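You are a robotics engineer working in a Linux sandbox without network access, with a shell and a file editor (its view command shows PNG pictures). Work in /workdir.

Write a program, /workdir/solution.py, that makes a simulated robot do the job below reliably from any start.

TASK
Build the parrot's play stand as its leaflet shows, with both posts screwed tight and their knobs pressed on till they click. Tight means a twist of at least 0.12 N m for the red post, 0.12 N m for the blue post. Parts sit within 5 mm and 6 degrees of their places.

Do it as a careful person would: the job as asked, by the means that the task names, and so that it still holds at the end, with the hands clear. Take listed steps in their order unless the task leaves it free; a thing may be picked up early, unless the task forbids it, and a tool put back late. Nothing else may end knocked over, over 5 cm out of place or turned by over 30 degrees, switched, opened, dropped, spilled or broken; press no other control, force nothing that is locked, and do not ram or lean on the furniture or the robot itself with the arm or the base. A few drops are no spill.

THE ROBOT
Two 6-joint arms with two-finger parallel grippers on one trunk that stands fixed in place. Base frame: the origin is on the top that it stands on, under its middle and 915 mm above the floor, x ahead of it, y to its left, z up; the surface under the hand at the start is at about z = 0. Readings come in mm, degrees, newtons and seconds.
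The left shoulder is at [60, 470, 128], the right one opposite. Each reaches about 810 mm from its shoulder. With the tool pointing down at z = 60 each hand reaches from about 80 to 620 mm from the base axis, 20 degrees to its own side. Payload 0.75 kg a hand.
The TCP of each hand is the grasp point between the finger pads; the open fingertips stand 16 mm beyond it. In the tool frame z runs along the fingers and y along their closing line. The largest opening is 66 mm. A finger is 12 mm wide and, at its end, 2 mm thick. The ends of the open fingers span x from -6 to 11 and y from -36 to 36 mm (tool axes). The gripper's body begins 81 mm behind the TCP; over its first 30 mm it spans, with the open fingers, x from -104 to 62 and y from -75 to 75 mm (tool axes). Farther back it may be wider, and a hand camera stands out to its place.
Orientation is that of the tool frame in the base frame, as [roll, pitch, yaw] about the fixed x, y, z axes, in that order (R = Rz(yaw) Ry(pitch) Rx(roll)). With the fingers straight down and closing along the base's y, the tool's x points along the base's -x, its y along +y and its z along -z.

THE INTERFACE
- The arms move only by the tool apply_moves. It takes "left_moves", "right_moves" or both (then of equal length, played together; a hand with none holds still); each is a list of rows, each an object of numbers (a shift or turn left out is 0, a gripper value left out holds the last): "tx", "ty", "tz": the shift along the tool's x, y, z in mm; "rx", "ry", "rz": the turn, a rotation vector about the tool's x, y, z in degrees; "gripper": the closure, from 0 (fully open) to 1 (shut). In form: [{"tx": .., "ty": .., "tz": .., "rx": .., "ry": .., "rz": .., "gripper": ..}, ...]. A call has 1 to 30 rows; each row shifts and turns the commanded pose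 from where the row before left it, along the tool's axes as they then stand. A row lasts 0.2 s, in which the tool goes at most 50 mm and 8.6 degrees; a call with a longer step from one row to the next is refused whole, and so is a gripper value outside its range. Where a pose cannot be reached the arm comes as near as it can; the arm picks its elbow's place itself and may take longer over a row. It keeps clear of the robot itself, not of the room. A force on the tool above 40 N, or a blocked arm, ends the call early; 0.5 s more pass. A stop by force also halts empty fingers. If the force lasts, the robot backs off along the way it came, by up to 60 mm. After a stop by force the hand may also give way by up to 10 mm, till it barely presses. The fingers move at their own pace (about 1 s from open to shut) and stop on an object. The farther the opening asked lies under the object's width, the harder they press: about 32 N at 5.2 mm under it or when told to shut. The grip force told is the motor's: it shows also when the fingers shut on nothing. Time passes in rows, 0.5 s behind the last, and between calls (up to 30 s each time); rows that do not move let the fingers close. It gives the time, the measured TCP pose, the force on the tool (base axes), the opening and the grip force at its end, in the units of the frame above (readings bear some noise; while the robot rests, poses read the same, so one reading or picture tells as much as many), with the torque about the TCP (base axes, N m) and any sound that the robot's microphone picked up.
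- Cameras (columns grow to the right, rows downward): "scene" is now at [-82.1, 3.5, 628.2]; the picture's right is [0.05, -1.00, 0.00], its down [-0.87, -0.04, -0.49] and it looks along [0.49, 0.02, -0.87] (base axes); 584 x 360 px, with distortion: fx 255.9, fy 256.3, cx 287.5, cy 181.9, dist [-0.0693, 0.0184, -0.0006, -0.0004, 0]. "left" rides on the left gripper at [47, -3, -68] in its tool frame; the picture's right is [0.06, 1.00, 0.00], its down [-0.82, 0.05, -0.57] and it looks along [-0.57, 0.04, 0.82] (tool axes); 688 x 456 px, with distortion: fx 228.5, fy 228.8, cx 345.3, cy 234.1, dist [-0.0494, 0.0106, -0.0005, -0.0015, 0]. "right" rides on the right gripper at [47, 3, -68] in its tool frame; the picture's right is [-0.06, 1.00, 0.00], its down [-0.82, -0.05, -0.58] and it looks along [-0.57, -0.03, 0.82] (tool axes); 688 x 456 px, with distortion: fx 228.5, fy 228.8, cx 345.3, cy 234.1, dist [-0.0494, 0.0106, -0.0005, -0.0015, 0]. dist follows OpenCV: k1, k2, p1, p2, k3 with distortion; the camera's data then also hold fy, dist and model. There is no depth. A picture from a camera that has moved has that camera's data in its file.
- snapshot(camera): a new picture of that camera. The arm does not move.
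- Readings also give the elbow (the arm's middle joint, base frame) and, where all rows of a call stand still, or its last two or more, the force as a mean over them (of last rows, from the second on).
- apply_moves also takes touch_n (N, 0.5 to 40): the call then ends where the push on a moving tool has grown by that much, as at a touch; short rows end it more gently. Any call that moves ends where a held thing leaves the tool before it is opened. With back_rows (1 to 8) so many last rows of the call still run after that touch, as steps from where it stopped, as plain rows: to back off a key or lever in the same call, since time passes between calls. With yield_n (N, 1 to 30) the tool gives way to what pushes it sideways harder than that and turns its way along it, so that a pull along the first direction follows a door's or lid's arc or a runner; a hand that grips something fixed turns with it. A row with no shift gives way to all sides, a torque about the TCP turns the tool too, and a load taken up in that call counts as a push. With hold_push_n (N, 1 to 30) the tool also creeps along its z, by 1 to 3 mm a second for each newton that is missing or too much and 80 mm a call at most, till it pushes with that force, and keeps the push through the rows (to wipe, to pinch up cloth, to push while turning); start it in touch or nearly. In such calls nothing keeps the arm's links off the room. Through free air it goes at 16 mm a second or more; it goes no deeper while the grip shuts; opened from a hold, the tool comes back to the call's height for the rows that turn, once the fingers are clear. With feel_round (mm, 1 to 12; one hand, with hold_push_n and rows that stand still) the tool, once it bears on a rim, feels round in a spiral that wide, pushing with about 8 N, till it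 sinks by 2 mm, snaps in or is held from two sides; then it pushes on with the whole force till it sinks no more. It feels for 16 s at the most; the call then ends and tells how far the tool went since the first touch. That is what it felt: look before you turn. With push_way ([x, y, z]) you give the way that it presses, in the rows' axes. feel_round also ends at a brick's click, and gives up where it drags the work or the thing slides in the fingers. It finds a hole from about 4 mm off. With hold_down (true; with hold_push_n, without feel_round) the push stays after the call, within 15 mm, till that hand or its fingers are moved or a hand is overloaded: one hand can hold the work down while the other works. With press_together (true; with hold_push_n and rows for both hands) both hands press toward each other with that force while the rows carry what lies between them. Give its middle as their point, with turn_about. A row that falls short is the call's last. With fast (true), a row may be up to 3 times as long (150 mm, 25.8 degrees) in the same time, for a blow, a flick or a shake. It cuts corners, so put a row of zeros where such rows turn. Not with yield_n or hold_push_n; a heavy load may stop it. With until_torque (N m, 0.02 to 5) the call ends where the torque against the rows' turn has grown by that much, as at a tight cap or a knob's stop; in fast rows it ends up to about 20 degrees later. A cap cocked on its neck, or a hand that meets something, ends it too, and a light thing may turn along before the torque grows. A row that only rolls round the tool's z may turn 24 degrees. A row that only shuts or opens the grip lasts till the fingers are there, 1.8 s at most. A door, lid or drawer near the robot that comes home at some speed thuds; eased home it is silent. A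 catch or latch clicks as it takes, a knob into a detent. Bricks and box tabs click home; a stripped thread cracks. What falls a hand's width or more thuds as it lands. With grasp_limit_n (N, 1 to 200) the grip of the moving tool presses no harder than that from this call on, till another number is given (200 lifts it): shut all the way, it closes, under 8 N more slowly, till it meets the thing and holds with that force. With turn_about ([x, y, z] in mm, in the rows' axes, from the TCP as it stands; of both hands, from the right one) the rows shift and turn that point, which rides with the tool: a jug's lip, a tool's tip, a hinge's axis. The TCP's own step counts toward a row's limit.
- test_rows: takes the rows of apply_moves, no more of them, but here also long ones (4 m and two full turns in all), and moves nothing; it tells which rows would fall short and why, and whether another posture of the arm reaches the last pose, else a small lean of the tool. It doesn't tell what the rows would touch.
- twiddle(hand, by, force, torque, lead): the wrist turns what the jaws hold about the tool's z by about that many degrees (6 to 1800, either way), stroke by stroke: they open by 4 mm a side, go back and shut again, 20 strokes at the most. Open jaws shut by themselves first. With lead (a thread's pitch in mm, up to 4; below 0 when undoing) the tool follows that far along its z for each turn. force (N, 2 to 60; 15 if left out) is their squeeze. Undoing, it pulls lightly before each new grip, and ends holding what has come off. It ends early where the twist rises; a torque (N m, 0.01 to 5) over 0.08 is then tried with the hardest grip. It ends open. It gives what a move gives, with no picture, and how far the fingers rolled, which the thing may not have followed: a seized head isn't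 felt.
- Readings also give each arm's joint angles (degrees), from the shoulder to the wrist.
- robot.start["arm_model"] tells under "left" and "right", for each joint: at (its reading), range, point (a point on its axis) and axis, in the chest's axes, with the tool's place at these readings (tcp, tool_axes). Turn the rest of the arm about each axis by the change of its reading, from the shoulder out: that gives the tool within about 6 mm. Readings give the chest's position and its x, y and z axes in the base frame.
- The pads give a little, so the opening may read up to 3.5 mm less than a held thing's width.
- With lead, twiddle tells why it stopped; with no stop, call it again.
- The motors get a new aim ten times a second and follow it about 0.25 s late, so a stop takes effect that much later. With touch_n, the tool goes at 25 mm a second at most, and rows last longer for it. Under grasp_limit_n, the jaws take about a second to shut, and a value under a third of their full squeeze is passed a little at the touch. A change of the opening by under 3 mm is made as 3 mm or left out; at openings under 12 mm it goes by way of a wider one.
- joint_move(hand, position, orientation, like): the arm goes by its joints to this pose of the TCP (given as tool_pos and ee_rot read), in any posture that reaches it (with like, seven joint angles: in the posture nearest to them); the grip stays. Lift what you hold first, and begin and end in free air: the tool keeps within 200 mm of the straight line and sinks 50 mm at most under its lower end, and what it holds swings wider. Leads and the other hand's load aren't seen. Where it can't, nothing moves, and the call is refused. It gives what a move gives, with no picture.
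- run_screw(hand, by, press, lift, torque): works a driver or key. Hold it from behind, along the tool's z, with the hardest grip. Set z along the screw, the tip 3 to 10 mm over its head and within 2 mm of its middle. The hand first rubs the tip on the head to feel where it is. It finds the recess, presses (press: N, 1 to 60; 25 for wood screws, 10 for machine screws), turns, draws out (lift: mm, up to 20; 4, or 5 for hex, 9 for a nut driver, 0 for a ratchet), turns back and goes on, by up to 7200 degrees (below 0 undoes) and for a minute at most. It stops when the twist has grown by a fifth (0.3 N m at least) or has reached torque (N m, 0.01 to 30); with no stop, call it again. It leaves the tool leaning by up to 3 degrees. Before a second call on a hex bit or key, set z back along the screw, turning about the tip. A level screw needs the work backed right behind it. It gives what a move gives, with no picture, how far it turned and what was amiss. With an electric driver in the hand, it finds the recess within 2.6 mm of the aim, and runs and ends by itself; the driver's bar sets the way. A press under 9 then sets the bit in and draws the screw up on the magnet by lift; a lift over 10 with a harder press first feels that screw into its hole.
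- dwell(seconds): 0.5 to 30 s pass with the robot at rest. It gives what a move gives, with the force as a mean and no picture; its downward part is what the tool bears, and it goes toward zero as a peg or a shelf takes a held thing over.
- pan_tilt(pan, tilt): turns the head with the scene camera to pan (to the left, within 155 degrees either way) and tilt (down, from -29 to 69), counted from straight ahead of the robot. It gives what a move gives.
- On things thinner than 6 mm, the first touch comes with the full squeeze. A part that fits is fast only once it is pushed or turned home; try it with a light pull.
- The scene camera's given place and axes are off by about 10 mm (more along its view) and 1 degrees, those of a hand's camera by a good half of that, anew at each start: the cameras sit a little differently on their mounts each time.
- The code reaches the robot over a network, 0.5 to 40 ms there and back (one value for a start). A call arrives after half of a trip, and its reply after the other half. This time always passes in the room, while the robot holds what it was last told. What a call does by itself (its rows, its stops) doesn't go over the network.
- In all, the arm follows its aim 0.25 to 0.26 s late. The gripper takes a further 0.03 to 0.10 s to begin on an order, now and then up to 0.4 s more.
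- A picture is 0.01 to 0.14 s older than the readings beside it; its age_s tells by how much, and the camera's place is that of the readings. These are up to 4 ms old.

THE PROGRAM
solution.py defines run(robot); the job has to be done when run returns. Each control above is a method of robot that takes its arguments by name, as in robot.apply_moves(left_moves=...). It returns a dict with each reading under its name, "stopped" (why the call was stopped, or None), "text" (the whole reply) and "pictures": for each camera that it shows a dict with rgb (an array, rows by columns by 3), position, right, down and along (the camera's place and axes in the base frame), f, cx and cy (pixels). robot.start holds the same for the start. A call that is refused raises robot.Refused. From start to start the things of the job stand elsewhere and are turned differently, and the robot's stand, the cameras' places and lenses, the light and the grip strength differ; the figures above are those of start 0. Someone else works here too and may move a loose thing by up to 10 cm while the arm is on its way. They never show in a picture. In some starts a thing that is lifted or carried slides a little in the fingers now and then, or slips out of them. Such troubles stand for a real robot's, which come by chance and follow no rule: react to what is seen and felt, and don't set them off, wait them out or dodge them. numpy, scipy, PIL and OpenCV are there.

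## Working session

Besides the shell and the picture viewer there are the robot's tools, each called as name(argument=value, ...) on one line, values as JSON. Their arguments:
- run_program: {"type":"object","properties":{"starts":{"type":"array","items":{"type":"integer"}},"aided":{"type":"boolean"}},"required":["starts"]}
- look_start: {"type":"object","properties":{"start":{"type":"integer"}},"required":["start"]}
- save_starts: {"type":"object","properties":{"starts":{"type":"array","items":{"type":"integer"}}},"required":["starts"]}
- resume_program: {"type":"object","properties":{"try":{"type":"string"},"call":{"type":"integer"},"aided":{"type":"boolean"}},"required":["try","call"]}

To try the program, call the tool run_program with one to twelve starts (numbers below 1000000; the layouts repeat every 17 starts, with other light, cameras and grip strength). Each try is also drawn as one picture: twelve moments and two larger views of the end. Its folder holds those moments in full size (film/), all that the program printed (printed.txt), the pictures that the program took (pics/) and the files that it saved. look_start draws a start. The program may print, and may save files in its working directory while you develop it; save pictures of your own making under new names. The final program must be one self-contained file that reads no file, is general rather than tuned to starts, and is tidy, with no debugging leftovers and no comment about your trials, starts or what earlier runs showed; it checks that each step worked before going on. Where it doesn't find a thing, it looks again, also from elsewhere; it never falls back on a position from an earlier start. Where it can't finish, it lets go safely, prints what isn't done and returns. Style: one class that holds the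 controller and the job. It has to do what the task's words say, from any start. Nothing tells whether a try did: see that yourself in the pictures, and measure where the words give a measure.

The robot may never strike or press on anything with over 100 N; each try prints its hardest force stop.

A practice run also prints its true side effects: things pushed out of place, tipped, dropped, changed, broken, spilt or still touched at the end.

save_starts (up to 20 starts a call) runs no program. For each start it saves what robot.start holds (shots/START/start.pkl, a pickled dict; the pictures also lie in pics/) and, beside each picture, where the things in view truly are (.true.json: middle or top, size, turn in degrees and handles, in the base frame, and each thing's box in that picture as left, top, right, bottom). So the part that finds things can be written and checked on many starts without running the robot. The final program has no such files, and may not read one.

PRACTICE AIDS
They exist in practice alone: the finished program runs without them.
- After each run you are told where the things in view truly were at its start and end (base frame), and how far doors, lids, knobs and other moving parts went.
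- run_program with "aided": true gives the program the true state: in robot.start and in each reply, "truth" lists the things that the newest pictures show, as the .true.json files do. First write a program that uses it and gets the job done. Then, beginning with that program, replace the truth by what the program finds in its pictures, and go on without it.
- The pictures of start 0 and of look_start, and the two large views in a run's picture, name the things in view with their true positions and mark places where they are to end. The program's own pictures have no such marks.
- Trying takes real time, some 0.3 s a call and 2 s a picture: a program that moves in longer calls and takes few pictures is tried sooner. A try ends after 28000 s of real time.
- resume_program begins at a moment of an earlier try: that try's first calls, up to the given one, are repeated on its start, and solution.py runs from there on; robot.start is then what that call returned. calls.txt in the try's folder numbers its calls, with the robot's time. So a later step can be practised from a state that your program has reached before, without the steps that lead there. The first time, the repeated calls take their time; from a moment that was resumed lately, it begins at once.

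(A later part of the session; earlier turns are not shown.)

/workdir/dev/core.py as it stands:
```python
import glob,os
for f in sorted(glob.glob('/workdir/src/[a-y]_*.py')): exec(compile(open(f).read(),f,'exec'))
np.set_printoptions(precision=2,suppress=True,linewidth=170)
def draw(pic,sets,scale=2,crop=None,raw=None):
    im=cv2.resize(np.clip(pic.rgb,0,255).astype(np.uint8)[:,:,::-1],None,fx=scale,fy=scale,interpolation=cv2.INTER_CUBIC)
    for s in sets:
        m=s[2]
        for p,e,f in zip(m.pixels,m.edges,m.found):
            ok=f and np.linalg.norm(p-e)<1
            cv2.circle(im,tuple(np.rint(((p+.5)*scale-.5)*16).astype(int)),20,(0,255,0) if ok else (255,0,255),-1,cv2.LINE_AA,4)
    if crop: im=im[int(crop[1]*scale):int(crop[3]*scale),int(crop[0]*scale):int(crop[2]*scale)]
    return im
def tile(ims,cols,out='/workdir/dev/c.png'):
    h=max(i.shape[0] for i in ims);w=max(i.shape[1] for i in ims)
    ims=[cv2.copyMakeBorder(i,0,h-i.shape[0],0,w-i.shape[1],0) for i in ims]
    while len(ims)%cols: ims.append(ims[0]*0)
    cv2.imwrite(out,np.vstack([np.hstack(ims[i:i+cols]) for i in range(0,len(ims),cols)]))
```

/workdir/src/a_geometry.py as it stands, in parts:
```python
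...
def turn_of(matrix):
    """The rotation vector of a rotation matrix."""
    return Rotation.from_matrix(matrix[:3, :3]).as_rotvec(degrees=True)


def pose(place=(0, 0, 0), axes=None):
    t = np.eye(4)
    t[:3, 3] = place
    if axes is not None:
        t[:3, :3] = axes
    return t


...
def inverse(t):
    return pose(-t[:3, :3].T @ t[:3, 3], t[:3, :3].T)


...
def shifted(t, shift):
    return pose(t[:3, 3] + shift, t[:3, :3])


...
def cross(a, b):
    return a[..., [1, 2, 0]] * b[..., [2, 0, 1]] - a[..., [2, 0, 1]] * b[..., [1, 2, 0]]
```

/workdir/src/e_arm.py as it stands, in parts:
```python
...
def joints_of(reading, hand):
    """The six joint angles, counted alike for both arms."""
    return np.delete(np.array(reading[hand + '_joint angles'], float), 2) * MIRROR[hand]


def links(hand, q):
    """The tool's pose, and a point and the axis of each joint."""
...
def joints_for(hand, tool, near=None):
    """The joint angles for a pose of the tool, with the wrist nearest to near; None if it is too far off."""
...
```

View /workdir/dev/c.png

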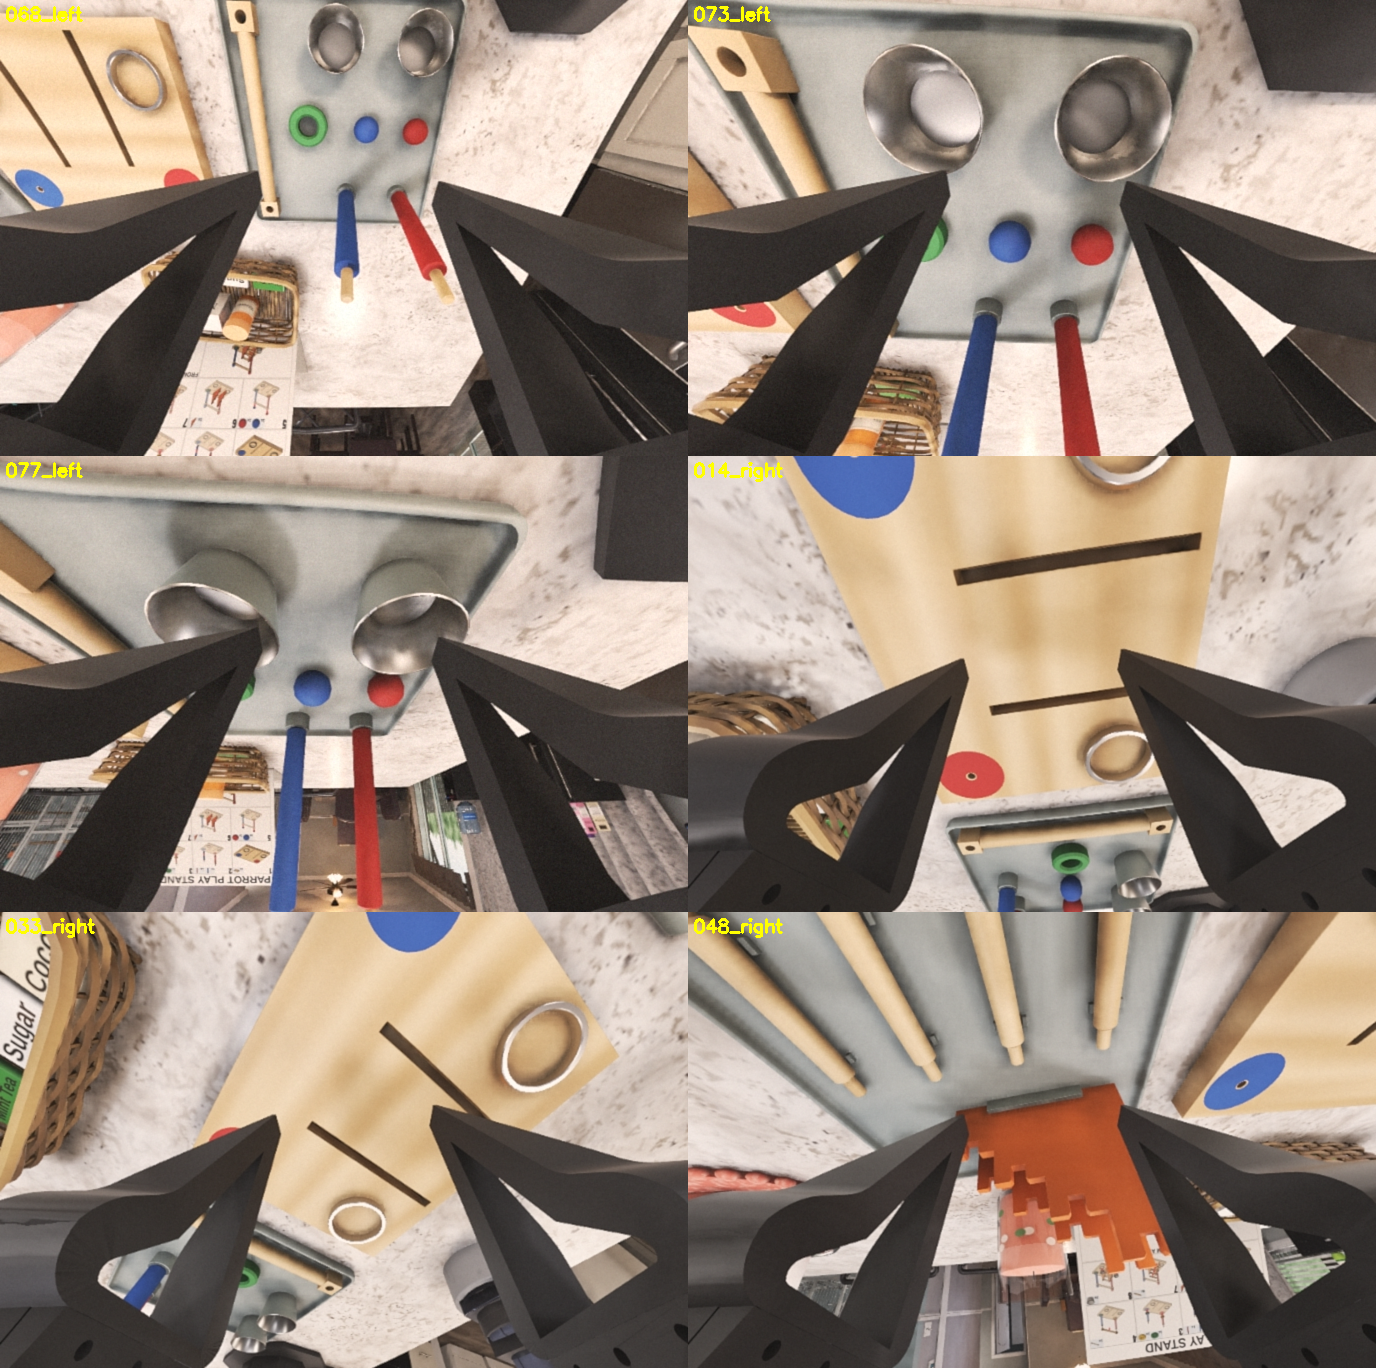

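View /workdir/runs/004_start1/film.png

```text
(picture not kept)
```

```bash
cd /workdir; cat solution.py; ls runs/006_start2; python3 - <<'E'
import sys;sys.path.insert(0,'dev')
from core import *
import pickle
L=pickle.load(open('runs/006_start2/log.pkl','rb'))
h='right'
rows=[]
for i,e in enumerate(L):
    r=e['r']
    if h+'_tool_pos' not in r: continue
    q=joints_of(r,h);p,R=e['cmd'][h];qc=joints_for(h,pose(p,R),q)
    if qc is None: continue
    T=pose(r[h+'_tool_pos'],Rotation.from_euler('xyz',r[h+'_ee_rot'],degrees=True).as_matrix());qr=joints_for(h,T,q)
    _,P,A=links(h,q);J=np.r_[np.cross(A,T[:3,3]-P).T/1000,A.T]
    tau=J.T@np.r_[r[h+'_contact_force'],r[h+'_torque']]
    rows.append(np.r_[qc-qr,tau])
    if i<45: print(i,r['clock'],qr.round(1),(qc-qr),tau)
rows=np.array(rows)
for j in range(6):
    k=np.polyfit(rows[2:,j],rows[2:,6+j],1);print(j,k,np.degrees(k[0]),np.std(rows[2:,6+j]-np.polyval(k,rows[2:,j])))
print(L[5]['r']['text'])
E
```

```text
import sys; sys.path.insert(0,'/workdir/dev')
from lib import *
import core as C
def run(robot):
    sys.stdout=open('out.txt','w')
    d=Dev(robot);h='right'
    def show(tag,r):
        T=C.pose(r[h+'_tool_pos'],R_of(r[h+'_ee_rot']));K=C.pose(*d.cmd[h])
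        print(tag,'%.1f'%r['clock'],'err',T[:3,3]-K[:3,3],'dq',C.joints_for(h,K)-C.joints_for(h,T),'F',r[h+'_contact_force'],r[h+'_torque'],r['stopped'] or '')
    d.show=lambda h,r:None
    r=robot.joint_move(hand=h,position=[300,-180,150],orientation=[180,0,180]);d.cmd[h]=(np.array([300,-180,150.]),down());show('jm',r);print(r['text'][-300:])
    for i in range(3): show('dwell',robot.dwell(seconds=3))
    for i in range(4): show('still',d.go(h,*d.cmd[h]))
    for v in ([0,0,-1],[0,0,1],[1,0,0],[0,1,0]):
        for i in range(6): show(str(v),d.go(h,d.cmd[h][0]+2*np.array(v),down()))
    print(robot.test_rows(right_moves=[{'tz':-400}]))
    show('down',d.go(h,[300,-90,70],down(),grip=1,still=4))
    r=d.go(h,[300,-90,20],down(),touch_n=4,step=3);show('touch',r);print(r['text'])
    d.cmd[h]=(np.array(r[h+'_tool_pos']),R_of(r[h+'_ee_rot']))
    show('dwell',robot.dwell(seconds=1))
    show('up',d.go(h,d.cmd[h][0]+[0,0,30],d.cmd[h][1]))
    for i in range(3): show('dwell',robot.dwell(seconds=3))
    for y in (30,-30): show('side',d.go(h,d.cmd[h][0]+[y,y,y],d.cmd[h][1]))
    sys.stdout.flush()
calls.txt
film
film.png
out.txt
pics
printed.txt
solution.pyTraceback (most recent call last):
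  File "<stdin>", line 4, in <module>
FileNotFoundError: [Errno 2] No such file or directory: 'runs/006_start2/log.pkl'
```

```bash
cd /workdir; cut -c1-190 runs/006_start2/out.txt; python3 - <<'E'
import sys;sys.path.insert(0,'dev')
from core import *
import pickle
L=pickle.load(open('runs/004_start1/log.pkl','rb'))
for h in ('right','left'):
  rows=[]
  for i,e in enumerate(L):
    r=e['r']
    if e['what']!='go' or e['hand']!=h or 'reach' in r['text']: continue
    q=joints_of(r,h);p,R=e['cmd'][h];qc=joints_for(h,pose(p,R),q)
    if qc is None: continue
    T=pose(r[h+'_tool_pos'],Rotation.from_euler('xyz',r[h+'_ee_rot'],degrees=True).as_matrix());qr=joints_for(h,T,q)
    _,P,A=links(h,q);J=np.r_[np.cross(A,T[:3,3]-P).T/1000,A.T]
    tau=J.T@np.r_[r[h+'_contact_force'],r[h+'_torque']]
    rows.append(np.r_[qc-qr,tau])
  rows=np.array(rows)
  for j in range(6):
    k=np.polyfit(rows[2:,j],rows[2:,6+j],1);print(j,k,np.degrees(k[0]),np.std(rows[2:,6+j]-np.polyval(k,rows[2:,j])),rows[2:,j].std())
E
```

```text
jm 1.4 err [-0.4 -1.9 -2. ] dq [ 0.16 -0.05 -0.33 -0.04 -0.04  0.47] F [1.7, 0.3, 3.0] [-0.06, -0.01, 0.1] 
ight_torque: [-0.06, -0.01, 0.1]
right_opening: 66.1
right_finger_force: 0.1
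right_joint angles: [50.2, 5.0, 0.0, 99.3, 0.1, 76.2, 49.8]
right_elbow: [115.0, -404.2, 422.1]
chest position: [0.4, -0.0, 128.0]
chest axes: [[1.0, 0.0, 0.0], [0.0, 1.0, 0.0], [0.0, 0.0, 1.0]]
head pan, tilt: [-0.6, 58.1]
dwell 4.9 err [-0.4 -1.8 -3.3] dq [ 0.15 -0.21 -0.38 -0.05  0.03  0.37] F [0.5, -0.6, 2.2] [-0.08, 0.07, 0.08] 
dwell 8.4 err [-0.6 -1.9 -3.8] dq [ 0.14 -0.2  -0.5  -0.05  0.13  0.36] F [0.4, -0.2, 1.8] [-0.07, 0.05, 0.1] 
dwell 11.9 err [-0.7 -1.8 -4.2] dq [ 0.13 -0.31 -0.43 -0.06  0.04  0.34] F [0.6, -0.7, 1.8] [-0.04, 0.05, 0.09] 
still 12.6 err [-0.7 -1.8 -4.2] dq [ 0.13 -0.31 -0.43 -0.06  0.04  0.34] F [0.1, -0.4, 2.3] [-0.06, -0.01, 0.08] 
still 13.3 err [-0.8 -1.8 -4.3] dq [ 0.11 -0.3  -0.46 -0.06  0.06  0.33] F [-0.2, -1.0, 2.0] [-0.03, 0.04, 0.09] 
still 14.0 err [-0.8 -1.8 -4.4] dq [ 0.11 -0.31 -0.47 -0.06  0.08  0.33] F [0.2, -1.2, 0.6] [-0.06, 0.06, 0.09] 
still 14.7 err [-0.8 -1.8 -4.4] dq [ 0.11 -0.31 -0.47 -0.06  0.08  0.33] F [-0.6, -0.8, 0.8] [-0.05, 0.01, 0.07] 
[0, 0, -1] 15.4 err [-0.3 -1.3 -2.3] dq [ 0.11 -0.16 -0.25 -0.04 -0.02  0.32] F [0.1, 0.3, 3.6] [-0.07, 0.07, 0.11] 
[0, 0, -1] 16.1 err [-0.4 -1.2 -2.3] dq [ 0.09 -0.16 -0.24 -0.04 -0.02  0.3 ] F [0.6, 1.3, 3.1] [-0.06, 0.08, 0.05] 
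[0, 0, -1] 16.8 err [-0.4 -1.5 -1.8] dq [ 0.15 -0.05 -0.29 -0.11 -0.    0.38] F [0.9, 0.2, 1.5] [-0.06, 0.03, 0.07] 
[0, 0, -1] 17.5 err [-0.1 -0.8 -2.2] dq [ 0.12 -0.21 -0.17 -0.11  0.03  0.35] F [1.4, -0.1, 3.2] [-0.08, 0.07, 0.07] 
[0, 0, -1] 18.2 err [-0.2 -1.  -2.2] dq [ 0.09 -0.22 -0.15 -0.04 -0.05  0.31] F [0.2, 0.2, 3.4] [-0.07, 0.08, 0.03] 
[0, 0, -1] 19.0 err [-0.1 -0.7 -1.6] dq [ 0.11 -0.19 -0.07 -0.11 -0.09  0.24] F [1.0, 1.2, 3.4] [-0.07, 0.05, 0.02] 
[0, 0, 1] 19.7 err [-0.9 -1.6 -5. ] dq [ 0.08 -0.29 -0.62 -0.05  0.34  0.19] F [-1.1, -1.6, -0.1] [0.09, -0.07, 0.03] 
[0, 0, 1] 20.4 err [-1.6 -2.8 -6.9] dq [ 0.13 -0.4  -0.85 -0.09  0.27  0.26] F [-2.8, -3.6, -0.3] [0.07, -0.06, 0.06] 
[0, 0, 1] 21.1 err [-2.2 -3.7 -8.9] dq [ 0.13 -0.53 -1.08 -0.05  0.27  0.25] F [-2.0, -3.0, -2.4] [0.06, -0.06, 0.08] 
[0, 0, 1] 21.8 err [-1.9 -3.3 -8.8] dq [ 0.13 -0.61 -0.96 -0.05  0.22  0.25] F [-2.5, -3.1, -1.9] [0.08, -0.08, 0.02] 
[0, 0, 1] 22.5 err [ -2.7  -3.8 -10.4] dq [ 0.09 -0.7  -1.16 -0.08  0.24  0.23] F [-1.3, -2.5, -2.8] [0.07, -0.04, 0.04] 
[0, 0, 1] 23.2 err [ -2.6  -3.6 -11.5] dq [ 0.09 -0.78 -1.27 -0.08  0.43  0.22] F [-1.9, -1.6, -4.1] [0.06, -0.09, 0.1] 
[1, 0, 0] 23.9 err [ -3.9  -3.  -10.2] dq [-0.13 -0.56 -1.3  -0.07  0.37 -0.  ] F [-2.5, -2.5, -3.0] [0.08, -0.07, 0.0] 
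[1, 0, 0] 24.6 err [-5.2 -2.1 -8.6] dq [-0.38 -0.36 -1.24 -0.05  0.25 -0.25] F [-3.5, -3.7, -2.5] [0.07, -0.09, -0.08] 
[1, 0, 0] 25.3 err [-5.3 -2.1 -6.9] dq [-0.4  -0.08 -1.26 -0.02  0.28 -0.29] F [-5.2, -5.7, -1.8] [0.06, -0.02, -0.06] 
[1, 0, 0] 26.0 err [-4.  -2.7 -6.5] dq [-0.19 -0.13 -1.12 -0.01  0.18 -0.08] F [-4.4, -4.7, -1.6] [0.1, -0.05, -0.08] 
[1, 0, 0] 26.7 err [-4.7 -2.2 -7.6] dq [-0.28 -0.21 -1.23 -0.09  0.31 -0.15] F [-5.7, -5.3, -2.0] [0.01, 0.0, -0.08] 
[1, 0, 0] 27.4 err [-5.2 -1.4 -7.3] dq [-0.45 -0.2  -1.18 -0.01  0.32 -0.34] F [-5.4, -5.3, -2.3] [0.09, -0.04, -0.1] 
[0, 1, 0] 28.1 err [-3.7 -2.4 -7.4] dq [-0.18 -0.24 -1.14 -0.01  0.32 -0.07] F [-4.8, -6.1, -1.6] [0.06, -0.07, -0.07] 
[0, 1, 0] 28.8 err [-2.9 -3.8 -7.2] dq [ 0.04 -0.13 -1.25 -0.01  0.32  0.15] F [-5.2, -5.9, -2.6] [0.11, -0.06, -0.01] 
[0, 1, 0] 29.5 err [-1.6 -3.9 -7.5] dq [ 0.2  -0.29 -1.1  -0.01  0.32  0.21] F [-4.6, -7.0, -2.1] [0.08, -0.06, 0.07] 
[0, 1, 0] 30.2 err [-1.1 -2.9 -7.5] dq [ 0.16 -0.48 -0.84 -0.01  0.25  0.27] F [-4.1, -4.8, -2.8] [0.04, -0.05, 0.07] 
[0, 1, 0] 30.9 err [-0.5 -3.5 -7.7] dq [ 0.28 -0.47 -0.88 -0.01  0.29  0.39] F [-3.7, -5.6, -1.2] [0.11, -0.09, 0.09] 
[0, 1, 0] 31.6 err [-0.9 -3.4 -7.9] dq [ 0.23 -0.45 -0.96 -0.02  0.34  0.34] F [-4.6, -6.6, -1.7] [0.07, -0.08, 0.13] 
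{'stopped': None, 'text': 'right hand would fall short: row 1 (row 1: joint 5 at its end (1 is at the shoulder); short by 178.0 mm and 0.0 degrees; no clear posture reaches the last pose fro
down 33.7 err [-3.  -5.9 -8.2] dq [ 0.08 -0.25 -1.31 -0.    0.25  0.09] F [-3.4, -6.8, 0.1] [-0.02, 0.09, 0.05] 
touch 36.4 err [ 0.  -1.2 21.1] dq [ 0.06  1.79  1.52  0.05 -3.76  0.04] F [0.7, 0.8, 0.2] [0.04, -0.09, 0.09] stopped in row 11 (right hand): the force on the tool changed by as much as was
clock: 36.4
left_tool_pos: [300.1, 471.0, 311.6]
left_ee_rot: [-179.9, -0.9, 180.0]
left_contact_force: [0.3, 0.7, -0.3]
left_torque: [0.0, 0.01, 0.02]
left_opening: 66.1
left_finger_force: 0.1
left_joint angles: [-0.3, -19.8, 0.0, 94.2, 0.1, 106.6, -0.3]
left_elbow: [13.9, 469.9, 430.0]
right_tool_pos: [300.0, -91.2, 41.1]
right_ee_rot: [-179.6, -0.2, -180.0]
right_contact_force: [0.7, 0.8, 0.2]
right_torque: [0.04, -0.09, 0.09]
right_opening: 0.0
right_finger_force: 26.1
right_joint angles: [57.6, 25.1, 0.0, 91.3, 0.0, 64.1, 57.6]
right_elbow: [156.9, -317.0, 373.9]
right joints allow a turn about the tool's z of: [110.0, -230.0]
chest position: [0.4, -0.0, 128.0]
chest axes: [[1.0, 0.0, 0.0], [0.0, 1.0, 0.0], [0.0, 0.0, 1.0]]
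head pan, tilt: [-0.6, 58.1]
stopped in row 11 (right hand): the force on the tool changed by as much as was asked; the commanded pose now lies on the row's line, as far along as the tool got
dwell 37.9 err [-0.9 -1.8  0.2] dq [ 0.04  0.06 -0.06 -0.04 -0.5   0.07] F [-0.3, 0.1, 0.4] [0.1, 0.02, 0.08] 
up 38.6 err [-3.6 -5.9 -9.6] dq [ 0.01 -0.65 -0.95  0.01 -0.28  0.02] F [0.1, -0.1, -3.1] [0.03, -0.13, 0.0] 
dwell 42.1 err [-3.5 -5.6 -8.3] dq [ 0.02 -0.56 -0.84 -0.04 -0.4   0.06] F [0.9, 0.7, -3.2] [0.04, -0.09, 0.03] 
dwell 45.6 err [-3.5 -5.2 -7.5] dq [-0.02 -0.47 -0.81 -0.01 -0.38  0.  ] F [1.6, 1.9, -3.2] [0.03, -0.1, 0.05] 
dwell 49.1 err [-3.3 -5.  -6.5] dq [ 0.01 -0.39 -0.73 -0.07 -0.46  0.06] F [0.2, 1.1, -3.0] [0.01, -0.08, 0.07] 
side 50.0 err [-5.5 -0.9 -0.4] dq [-0.45  0.3  -0.59 -0.07 -0.35 -0.54] F [-5.4, -7.0, -0.7] [-0.01, -0.05, -0.1] 
side 51.0 err [ 1.8 -1.  -5.5] dq [ 0.27 -1.32  0.99 -0.03 -1.11  0.3 ] F [5.5, 7.4, -0.9] [-0.09, -0.03, 0.1] 
0 [-0.44  0.04] -24.93497397862293 0.23192138830626713 0.39573269340212774
1 [0.05 0.09] 2.8669051187624857 0.8113036425435357 0.5082350680878307
2 [-2.43 -0.09] -139.39829332140152 1.4865625225993053 0.60605241438633
3 [ 0.03 -0.05] 1.7404967857751013 0.20874121034634358 0.48549648517556987
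4 [-0.57  0.03] -32.63014358720131 1.1962514259085228 0.3080754845976562
5 [-0.16  0.02] -8.911434171132399 0.06732958346530496 0.5041154902220356
0 [-0.41 -0.14] -23.397569538175922 0.2906758507408894 0.3827874177165513
1 [-0.01  0.28] -0.8116913135505824 0.8054473615252349 0.5626549040496274
2 [-2.99 -0.87] -171.39736259119687 1.0505528718471318 0.6457773112854857
3 [-0.17 -0.03] -9.995297131082514 0.2684696919109779 0.33728357324321906
4 [0.6  0.08] 34.244465157255036 1.1985348388644432 0.28480740262456344
5 [-0.07 -0.  ] -3.727471041334421 0.0620906404944757 0.5581934775104945
```

```bash
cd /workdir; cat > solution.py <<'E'
import sys,time; sys.path.insert(0,'/workdir/dev')
from core import *
def run(robot):
    sys.stdout=open('out.txt','w')
    h='right'
    def tool(r): return pose(r[h+'_tool_pos'],Rotation.from_euler('xyz',r[h+'_ee_rot'],degrees=True).as_matrix())
    S=Record(K=None)
    def play(poses,**kw):
        rows=[]
        for T in poses:
            d=inverse(S.K)@T;v=turn_of(d);rows.append(dict(tx=d[0,3],ty=d[1,3],tz=d[2,3],rx=v[0],ry=v[1],rz=v[2]));S.K=T
        t=time.time();r=robot.apply_moves(right_moves=rows,**kw);S.dt=time.time()-t
        return r
    def show(tag,r,G):
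        T=tool(r)
        print('%-8s'%tag,'%.1f %.1f'%(r['clock'],S.dt),'err',gap(G,T),'dq',joints_for(h,S.K)-joints_for(h,T),r[h+'_contact_force'],r['stopped'] or '')
        return T
    D=np.diag([-1.,1,-1])
    rng=np.random.default_rng(0)
    for p in([300,-180,200],[330,-60,170]):
        G0=pose(p,D)
        r=robot.joint_move(hand=h,position=p,orientation=[180,0,180]);S.K=G0;S.dt=0;show('jm',r,G0)
        for n,amp,hold in((16,1.0,1),(16,1.6,1),(28,1.6,1),(14,1.2,2)):
            print('--',n,amp,hold)
            A=amp*np.array([1,1.3,-1.5,1,1,1])
            bias=np.zeros(6)
            for k in range(3):
                G=shifted(G0,rng.uniform(-1,1,3)*(1.5 if k else 12)) if k<2 else G
                G0=G
                for it in range(2):
                    q=joints_for(h,G)+bias
                    r=play([links(h,q+A*(-1)**i*(1-i/n))[0] for i in range(n+1) for _ in range(hold)])
                    T=show('d%d.%d'%(k,it),r,G);bias+=joints_for(h,G)-joints_for(h,T)
                    if k==1: break
    sys.stdout.flush()
E
```

```text
(no output)
```

run_program(starts=[2])

```text
start 2: the program ran to its end; ended at 209 s after 42 calls; force stops 0; side effects: none; picture: runs/007_start2/film.png
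truly, at the start (base frame, mm): play stand base middle [267.0, -90.0, 18.0], turned -90.0 degrees; ladder side middle [358.0, -378.0, 72.0], turned 4.0 degrees; ladder side middle [418.0, -373.0, 72.0], turned 4.0 degrees; ladder rung middle [254.0, -332.0, 12.0], turned -86.0 degrees; ladder rung middle [259.0, -391.0, 12.0], turned -86.0 degrees; ladder rung middle [264.0, -451.0, 12.0], turned -86.0 degrees; ladder rung middle [268.0, -511.0, 12.0], turned -86.0 degrees; treat cup middle [168.0, 288.0, 22.0], turned -86.0 degrees; treat cup middle [174.0, 199.0, 22.0], turned -86.0 degrees; yellow chew ring middle [408.0, -494.0, 13.0], turned -86.0 degrees; green chew ring middle [259.0, 169.0, 13.0], turned -86.0 degrees; perch middle [268.0, 107.0, 14.0], turned 4.0 degrees; red post middle [341.0, 299.0, 111.0], turned -86.0 degrees; red knob middle [253.0, 304.0, 18.0], turned -86.0 degrees; blue post middle [346.0, 224.0, 111.0], turned -86.0 degrees; blue knob middle [256.0, 242.0, 18.0], turned -86.0 degrees
truly, at the end (base frame, mm): play stand base middle [267.0, -90.0, 18.0], turned -90.0 degrees; ladder side middle [358.0, -378.0, 72.0], turned 4.0 degrees; ladder side middle [418.0, -373.0, 72.0], turned 4.0 degrees; ladder rung middle [254.0, -332.0, 12.0], turned -86.0 degrees; ladder rung middle [259.0, -391.0, 12.0], turned -86.0 degrees; ladder rung middle [264.0, -451.0, 12.0], turned -86.0 degrees; ladder rung middle [268.0, -511.0, 12.0], turned -86.0 degrees; treat cup middle [168.0, 288.0, 22.0], turned -86.0 degrees; treat cup middle [174.0, 199.0, 22.0], turned -86.0 degrees; yellow chew ring middle [408.0, -494.0, 13.0], turned -86.0 degrees; green chew ring middle [259.0, 169.0, 13.0], turned -86.0 degrees; perch middle [268.0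, 107.0, 14.0], turned 4.0 degrees; red post middle [341.0, 299.0, 111.0], turned -86.0 degrees; red knob middle [253.0, 304.0, 18.0], turned -86.0 degrees; blue post middle [346.0, 224.0, 111.0], turned -86.0 degrees; blue knob middle [256.0, 242.0, 18.0], turned -86.0 degrees
```

```bash
cd /workdir; cut -c1-170 runs/007_start2/out.txt
```

```text
jm       1.4 0.0 err [ 0.2 -1.2 -2.2 -0.3  0.3  0.3] dq [ 0.16 -0.16 -0.22 -0.04 -0.04  0.46] [1.8, 0.2, 3.1] 
-- 16 1.0 1
d0.0     5.3 2.4 err [-0.49 -0.37 -8.78 -0.8   0.8   0.11] dq [ 0.03 -0.84 -0.64 -0.09  0.35  0.14] [3.8, 4.5, 1.2] 
d0.1     9.2 2.7 err [-0.09  0.33  1.62 -0.1   0.   -0.  ] dq [-0.05 -0.89 -0.26 -0.02 -0.05  0.06] [0.3, 0.5, 0.3] 
d1.0     13.1 2.4 err [-1.24 -1.01 -2.22 -0.3   0.3  -0.1 ] dq [-0.08 -0.92 -0.65 -0.06 -0.05 -0.06] [0.3, 1.1, -1.5] 
d2.0     17.0 2.5 err [-0.04  0.59  0.08  0.1  -0.1   0.1 ] dq [-0.14 -0.91 -0.65 -0.05  0.08 -0.03] [-0.9, -0.8, -1.4] 
d2.1     20.9 2.2 err [ 1.26  0.59  1.88  0.1  -0.2   0.  ] dq [-0.1  -0.97 -0.21  0.04 -0.09  0.  ] [2.4, 2.2, 1.5] 
-- 16 1.6 1
d0.0     24.8 2.5 err [-1.6  -0.32 -8.47 -1.    1.    0.01] dq [-0.09 -0.88 -0.52 -0.13 -0.02 -0.06] [-0.2, -0.9, -1.6] 
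d0.1     28.7 2.2 err [ 1.4   0.98  0.13 -0.   -0.2  -0.1 ] dq [-0.1  -1.1  -0.21  0.03  0.03 -0.19] [0.7, 1.8, -0.4] 
d1.0     32.6 2.5 err [-1.7  -2.57 -1.08 -0.3   0.4   0.1 ] dq [ 0.01 -0.87 -0.71 -0.08 -0.19  0.03] [-1.7, -0.8, -0.8] 
d2.0     36.5 2.3 err [ 0.4   2.33  0.62  0.2  -0.2   0.1 ] dq [-0.18 -1.05 -0.35 -0.06 -0.08 -0.06] [-0.9, -0.7, -1.6] 
d2.1     40.4 2.5 err [ 1.1   0.13 -1.28 -0.1   0.1  -0.2 ] dq [-0.06 -1.33 -0.25 -0.07 -0.05 -0.14] [1.5, 1.2, -1.6] 
-- 28 1.6 1
d0.0     46.7 3.7 err [-0.48  0.42 -8.39 -0.8   1.    0.21] dq [ 0.01 -1.   -0.34 -0.2   0.08  0.24] [1.2, 2.5, 0.4] 
d0.1     53.0 3.9 err [-0.68 -0.18 -1.29 -0.3   0.1  -0.1 ] dq [-0.12 -1.1  -0.46 -0.07  0.01 -0.  ] [2.2, 2.3, 0.4] 
d1.0     59.3 3.8 err [-0.11  0.53  0.29 -0.   -0.2  -0.3 ] dq [-0.26 -1.07 -0.44  0.08  0.09 -0.46] [3.2, 3.3, 1.1] 
d2.0     65.6 4.1 err [ 0.89 -0.07  0.99  0.3   0.1   0.3 ] dq [-0.01 -1.06 -0.27 -0.2   0.06  0.12] [2.1, 3.9, 1.1] 
d2.1     71.9 3.9 err [-1.11 -0.67 -0.71 -0.4   0.1  -0.1 ] dq [-0.17 -1.08 -0.38 -0.01 -0.17 -0.16] [1.5, 2.2, -0.1] 
-- 14 1.2 2
d0.0     78.4 3.9 err [-2.3  -0.21 -9.49 -0.9   1.1  -0.19] dq [-0.12 -0.86 -0.75 -0.23  0.21 -0.27] [-0.2, -0.9, -1.7] 
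d0.1     84.9 3.9 err [ 0.6   0.09  0.71 -0.1  -0.1   0.2 ] dq [-0.13 -0.94 -0.52 -0.09  0.05 -0.11] [1.8, 1.3, 0.3] 
d1.0     91.4 4.6 err [-0.67 -0.22 -0.93 -0.1   0.2  -0.2 ] dq [-0.14 -0.98 -0.64 -0.18  0.01 -0.31] [-0.2, -0.2, -1.1] 
d2.0     97.9 4.7 err [-0.57  0.68  1.47  0.2  -0.2   0.1 ] dq [-0.29 -0.79 -0.61 -0.16  0.06 -0.35] [-0.7, 0.5, -1.5] 
d2.1     104.4 3.6 err [ 0.53 -0.42  0.57 -0.1   0.   -0.  ] dq [-0.22 -0.83 -0.45 -0.09 -0.13 -0.29] [0.2, 0.2, 0.9] 
jm       105.8 0.0 err [-1.2  -3.1  -9.5  -1.2   0.9   0.11] dq [ 0.12 -0.48 -1.04 -0.09  0.02  0.23] [-5.2, -8.3, -2.4] 
-- 16 1.0 1
d0.0     109.7 2.2 err [ -1.87  -0.71 -15.43  -1.6    1.3    0.12] dq [-0.06 -1.26 -0.91 -0.19  0.11  0.05] [-1.8, -1.9, -2.5] 
d0.1     113.6 2.3 err [ 0.93 -0.11  0.07 -0.2  -0.    0.  ] dq [-0.01 -1.51 -0.48 -0.08 -0.23  0.11] [-0.2, 0.0, -2.5] 
d1.0     117.5 2.6 err [ 0.39 -0.56  2.42  0.1  -0.2   0.  ] dq [ 0.02 -1.31 -0.35  0.03 -0.37  0.15] [-0.2, -0.4, -1.3] 
d2.0     121.4 2.4 err [-0.41  0.24 -1.18  0.1  -0.1  -0.1 ] dq [-0.04 -1.16 -0.81  0.06  0.09 -0.02] [0.2, -1.1, -1.6] 
d2.1     125.3 2.7 err [ 0.09  0.84  2.52  0.2  -0.1   0.  ] dq [-0.08 -1.19 -0.28  0.03 -0.19 -0.05] [2.7, 4.2, 1.8] 
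-- 16 1.6 1
d0.0     129.2 2.4 err [ -0.33  -0.4  -13.73  -1.5    1.    -0.09] dq [-0.02 -1.38 -0.36  0.02 -0.06 -0.1 ] [2.1, 4.6, 0.5] 
d0.1     133.1 3.1 err [-0.43  0.5  -1.13  0.1   0.2   0.1 ] dq [ 0.   -1.44 -0.48 -0.2   0.09  0.01] [2.1, 4.0, 0.0] 
d1.0     137.0 2.6 err [ 0.4   0.72  1.94 -0.   -0.2  -0.1 ] dq [-0.08 -1.56  0.09 -0.03 -0.25 -0.16] [3.8, 6.7, 2.0] 
d2.0     140.9 2.8 err [ 0.1  -1.18  1.94 -0.1  -0.1  -0.1 ] dq [-0.05 -1.37  0.15  0.11 -0.52 -0.23] [-0.1, 0.1, -0.4] 
d2.1     144.8 2.5 err [ 0.1   0.72 -1.16  0.1   0.    0.2 ] dq [-0.06 -1.46  0.07  0.05 -0.27 -0.04] [4.9, 6.4, 2.2] 
-- 28 1.6 1
d0.0     151.1 4.3 err [ -0.56   0.98 -11.87  -1.1    0.7   -0.09] dq [-0.13 -1.13 -0.39  0.03  0.22 -0.22] [3.9, 6.6, 2.7] 
d0.1     157.4 3.8 err [ 0.24 -1.22  1.23 -0.1   0.   -0.  ] dq [-0.05 -1.   -0.37  0.08 -0.01 -0.13] [2.6, 5.0, 2.4] 
d1.0     163.7 4.1 err [-0.73 -0.74 -0.24 -0.4   0.3   0.1 ] dq [-0.06 -1.18 -0.11  0.06 -0.59 -0.05] [-4.7, -8.2, -3.2] 
d2.0     170.0 4.1 err [ 0.27 -0.34 -0.54  0.   -0.1   0.1 ] dq [-0.05 -1.09 -0.38  0.14 -0.37  0.07] [-2.7, -3.9, -0.8] 
d2.1     176.3 3.8 err [ 0.47  0.86 -1.04  0.1   0.1  -0.  ] dq [-0.   -1.3  -0.22  0.   -0.28  0.11] [1.1, 1.1, -0.8] 
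-- 14 1.2 2
d0.0     182.8 3.6 err [  0.    -0.65 -10.14  -1.3    0.8   -0.09] dq [ 0.01 -1.1  -0.11  0.07 -0.31 -0.07] [2.4, 4.0, 1.5] 
d0.1     189.3 3.9 err [-0.6  -1.35 -2.14 -0.5   0.2   0.2 ] dq [-0.   -1.17 -0.41  0.19 -0.47  0.12] [-3.3, -5.4, -3.6] 
d1.0     195.8 3.9 err [-0.97  1.57 -1.61  0.1   0.1  -0.3 ] dq [-0.14 -1.31 -0.48  0.05 -0.23 -0.33] [-3.7, -3.9, -3.5] 
d2.0     202.3 4.7 err [ 1.53 -1.73  2.69  0.1  -0.1   0.2 ] dq [ 0.11 -1.09 -0.34  0.08 -0.46  0.12] [-4.0, -6.8, -3.3] 
d2.1     208.8 4.3 err [ 0.03  0.57 -0.11 -0.2  -0.1  -0.2 ] dq [-0.   -1.32  0.02  0.27 -0.7  -0.18] [-4.3, -6.6, -4.6] 
```

```bash
cd /workdir
cp -r src src_old; cp dev/core.py dev/core_old.py
python3 - <<'E'
import pickle
L=pickle.load(open('/workdir/runs/004_start1/log.pkl','rb'))
p=L[5]['r']['pictures']['right'];print({k:v for k,v in p.items() if k!='rgb'})
print({k:v for k,v in L[0]['r']['pictures']['scene'].items() if k!='rgb'})
print(L[0]['r'].keys())
print(L[0]['r']['arm_model']['right'])
E
python3 - <<'E'
import cv2,numpy as np
ims=[cv2.imread(f'/workdir/shots/{i}/pics/000_scene.png') for i in (0,3,4,7,9,10,12,14,16)]
cv2.imwrite('/workdir/dev/c.png',np.vstack([np.hstack(ims[i:i+3]) for i in (0,3,6)]))
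E
```

```text
{'position': array([ 252.5, -199.1,  320.7]), 'right': array([ 0.058 ,  0.9983, -0.0056]), 'down': array([ 0.8147, -0.0441,  0.5781]), 'along': array([ 0.5768, -0.0381, -0.8159]), 'f': 228.5, 'cx': 345.3, 'cy': 234.1, 'fy': 228.8, 'dist': array([-0.0494,  0.0106, -0.0005, -0.0015,  0.    ]), 'model': 'radial', 'age_s': 0.05}
{'position': array([-73.7, -11.3, 653. ]), 'right': array([-0.1296, -0.9916,  0.    ]), 'down': array([-0.7568,  0.0989, -0.6461]), 'along': array([ 0.6406, -0.0837, -0.7633]), 'f': 274.0, 'cx': 287.5, 'cy': 181.9, 'fy': 274.4, 'dist': array([-0.0693,  0.0184, -0.0006, -0.0004,  0.    ]), 'model': 'radial', 'age_s': 0.021}
dict_keys(['stopped', 'text', 'clock', 'left_tool_pos', 'left_ee_rot', 'left_contact_force', 'left_torque', 'left_opening', 'left_finger_force', 'left_joint angles', 'left_elbow', 'right_tool_pos', 'right_ee_rot', 'right_contact_force', 'right_torque', 'right_opening', 'right_finger_force', 'right_joint angles', 'right_elbow', 'chest position', 'chest axes', 'head pan, tilt', 'truth', 'pictures', 'arm_model'])
{'at': [23.88, -3.38, 0.0, 81.26, -0.12, 103.2, 23.73], 'range': [[-175.0, 175.0], [-104.0, 70.0], [0.0, 0.0], [2.0, 178.0], [-175.0, 175.0], [-105.0, 126.0], [-175.0, 175.0]], 'point': [[60.0, -470.0, -48.0], [60.0, -470.0, 0.0], [60.0, -470.0, 0.0], [98.2, -453.1, 303.0], [277.0, -373.9, 345.0], [366.4, -334.3, 366.0], [364.7, -335.4, 261.3]], 'axis': [[0.0, 0.0, 1.0], [-0.4048, 0.9144, 0.0], [0.0, 0.0, 0.0], [-0.4048, 0.9144, 0.0], [0.894, 0.3958, 0.2099], [-0.4044, 0.9146, -0.0021], [-0.0165, -0.0096, -0.9998]], 'slides': [False, False, False, False, False, False, False], 'tcp': [363.2, -336.3, 166.3], 'tool_axes': [[-0.9999, -0.0013, 0.0157], [-0.0014, 1.0, -0.0096], [-0.0157, -0.0096, -0.9998]]}
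```

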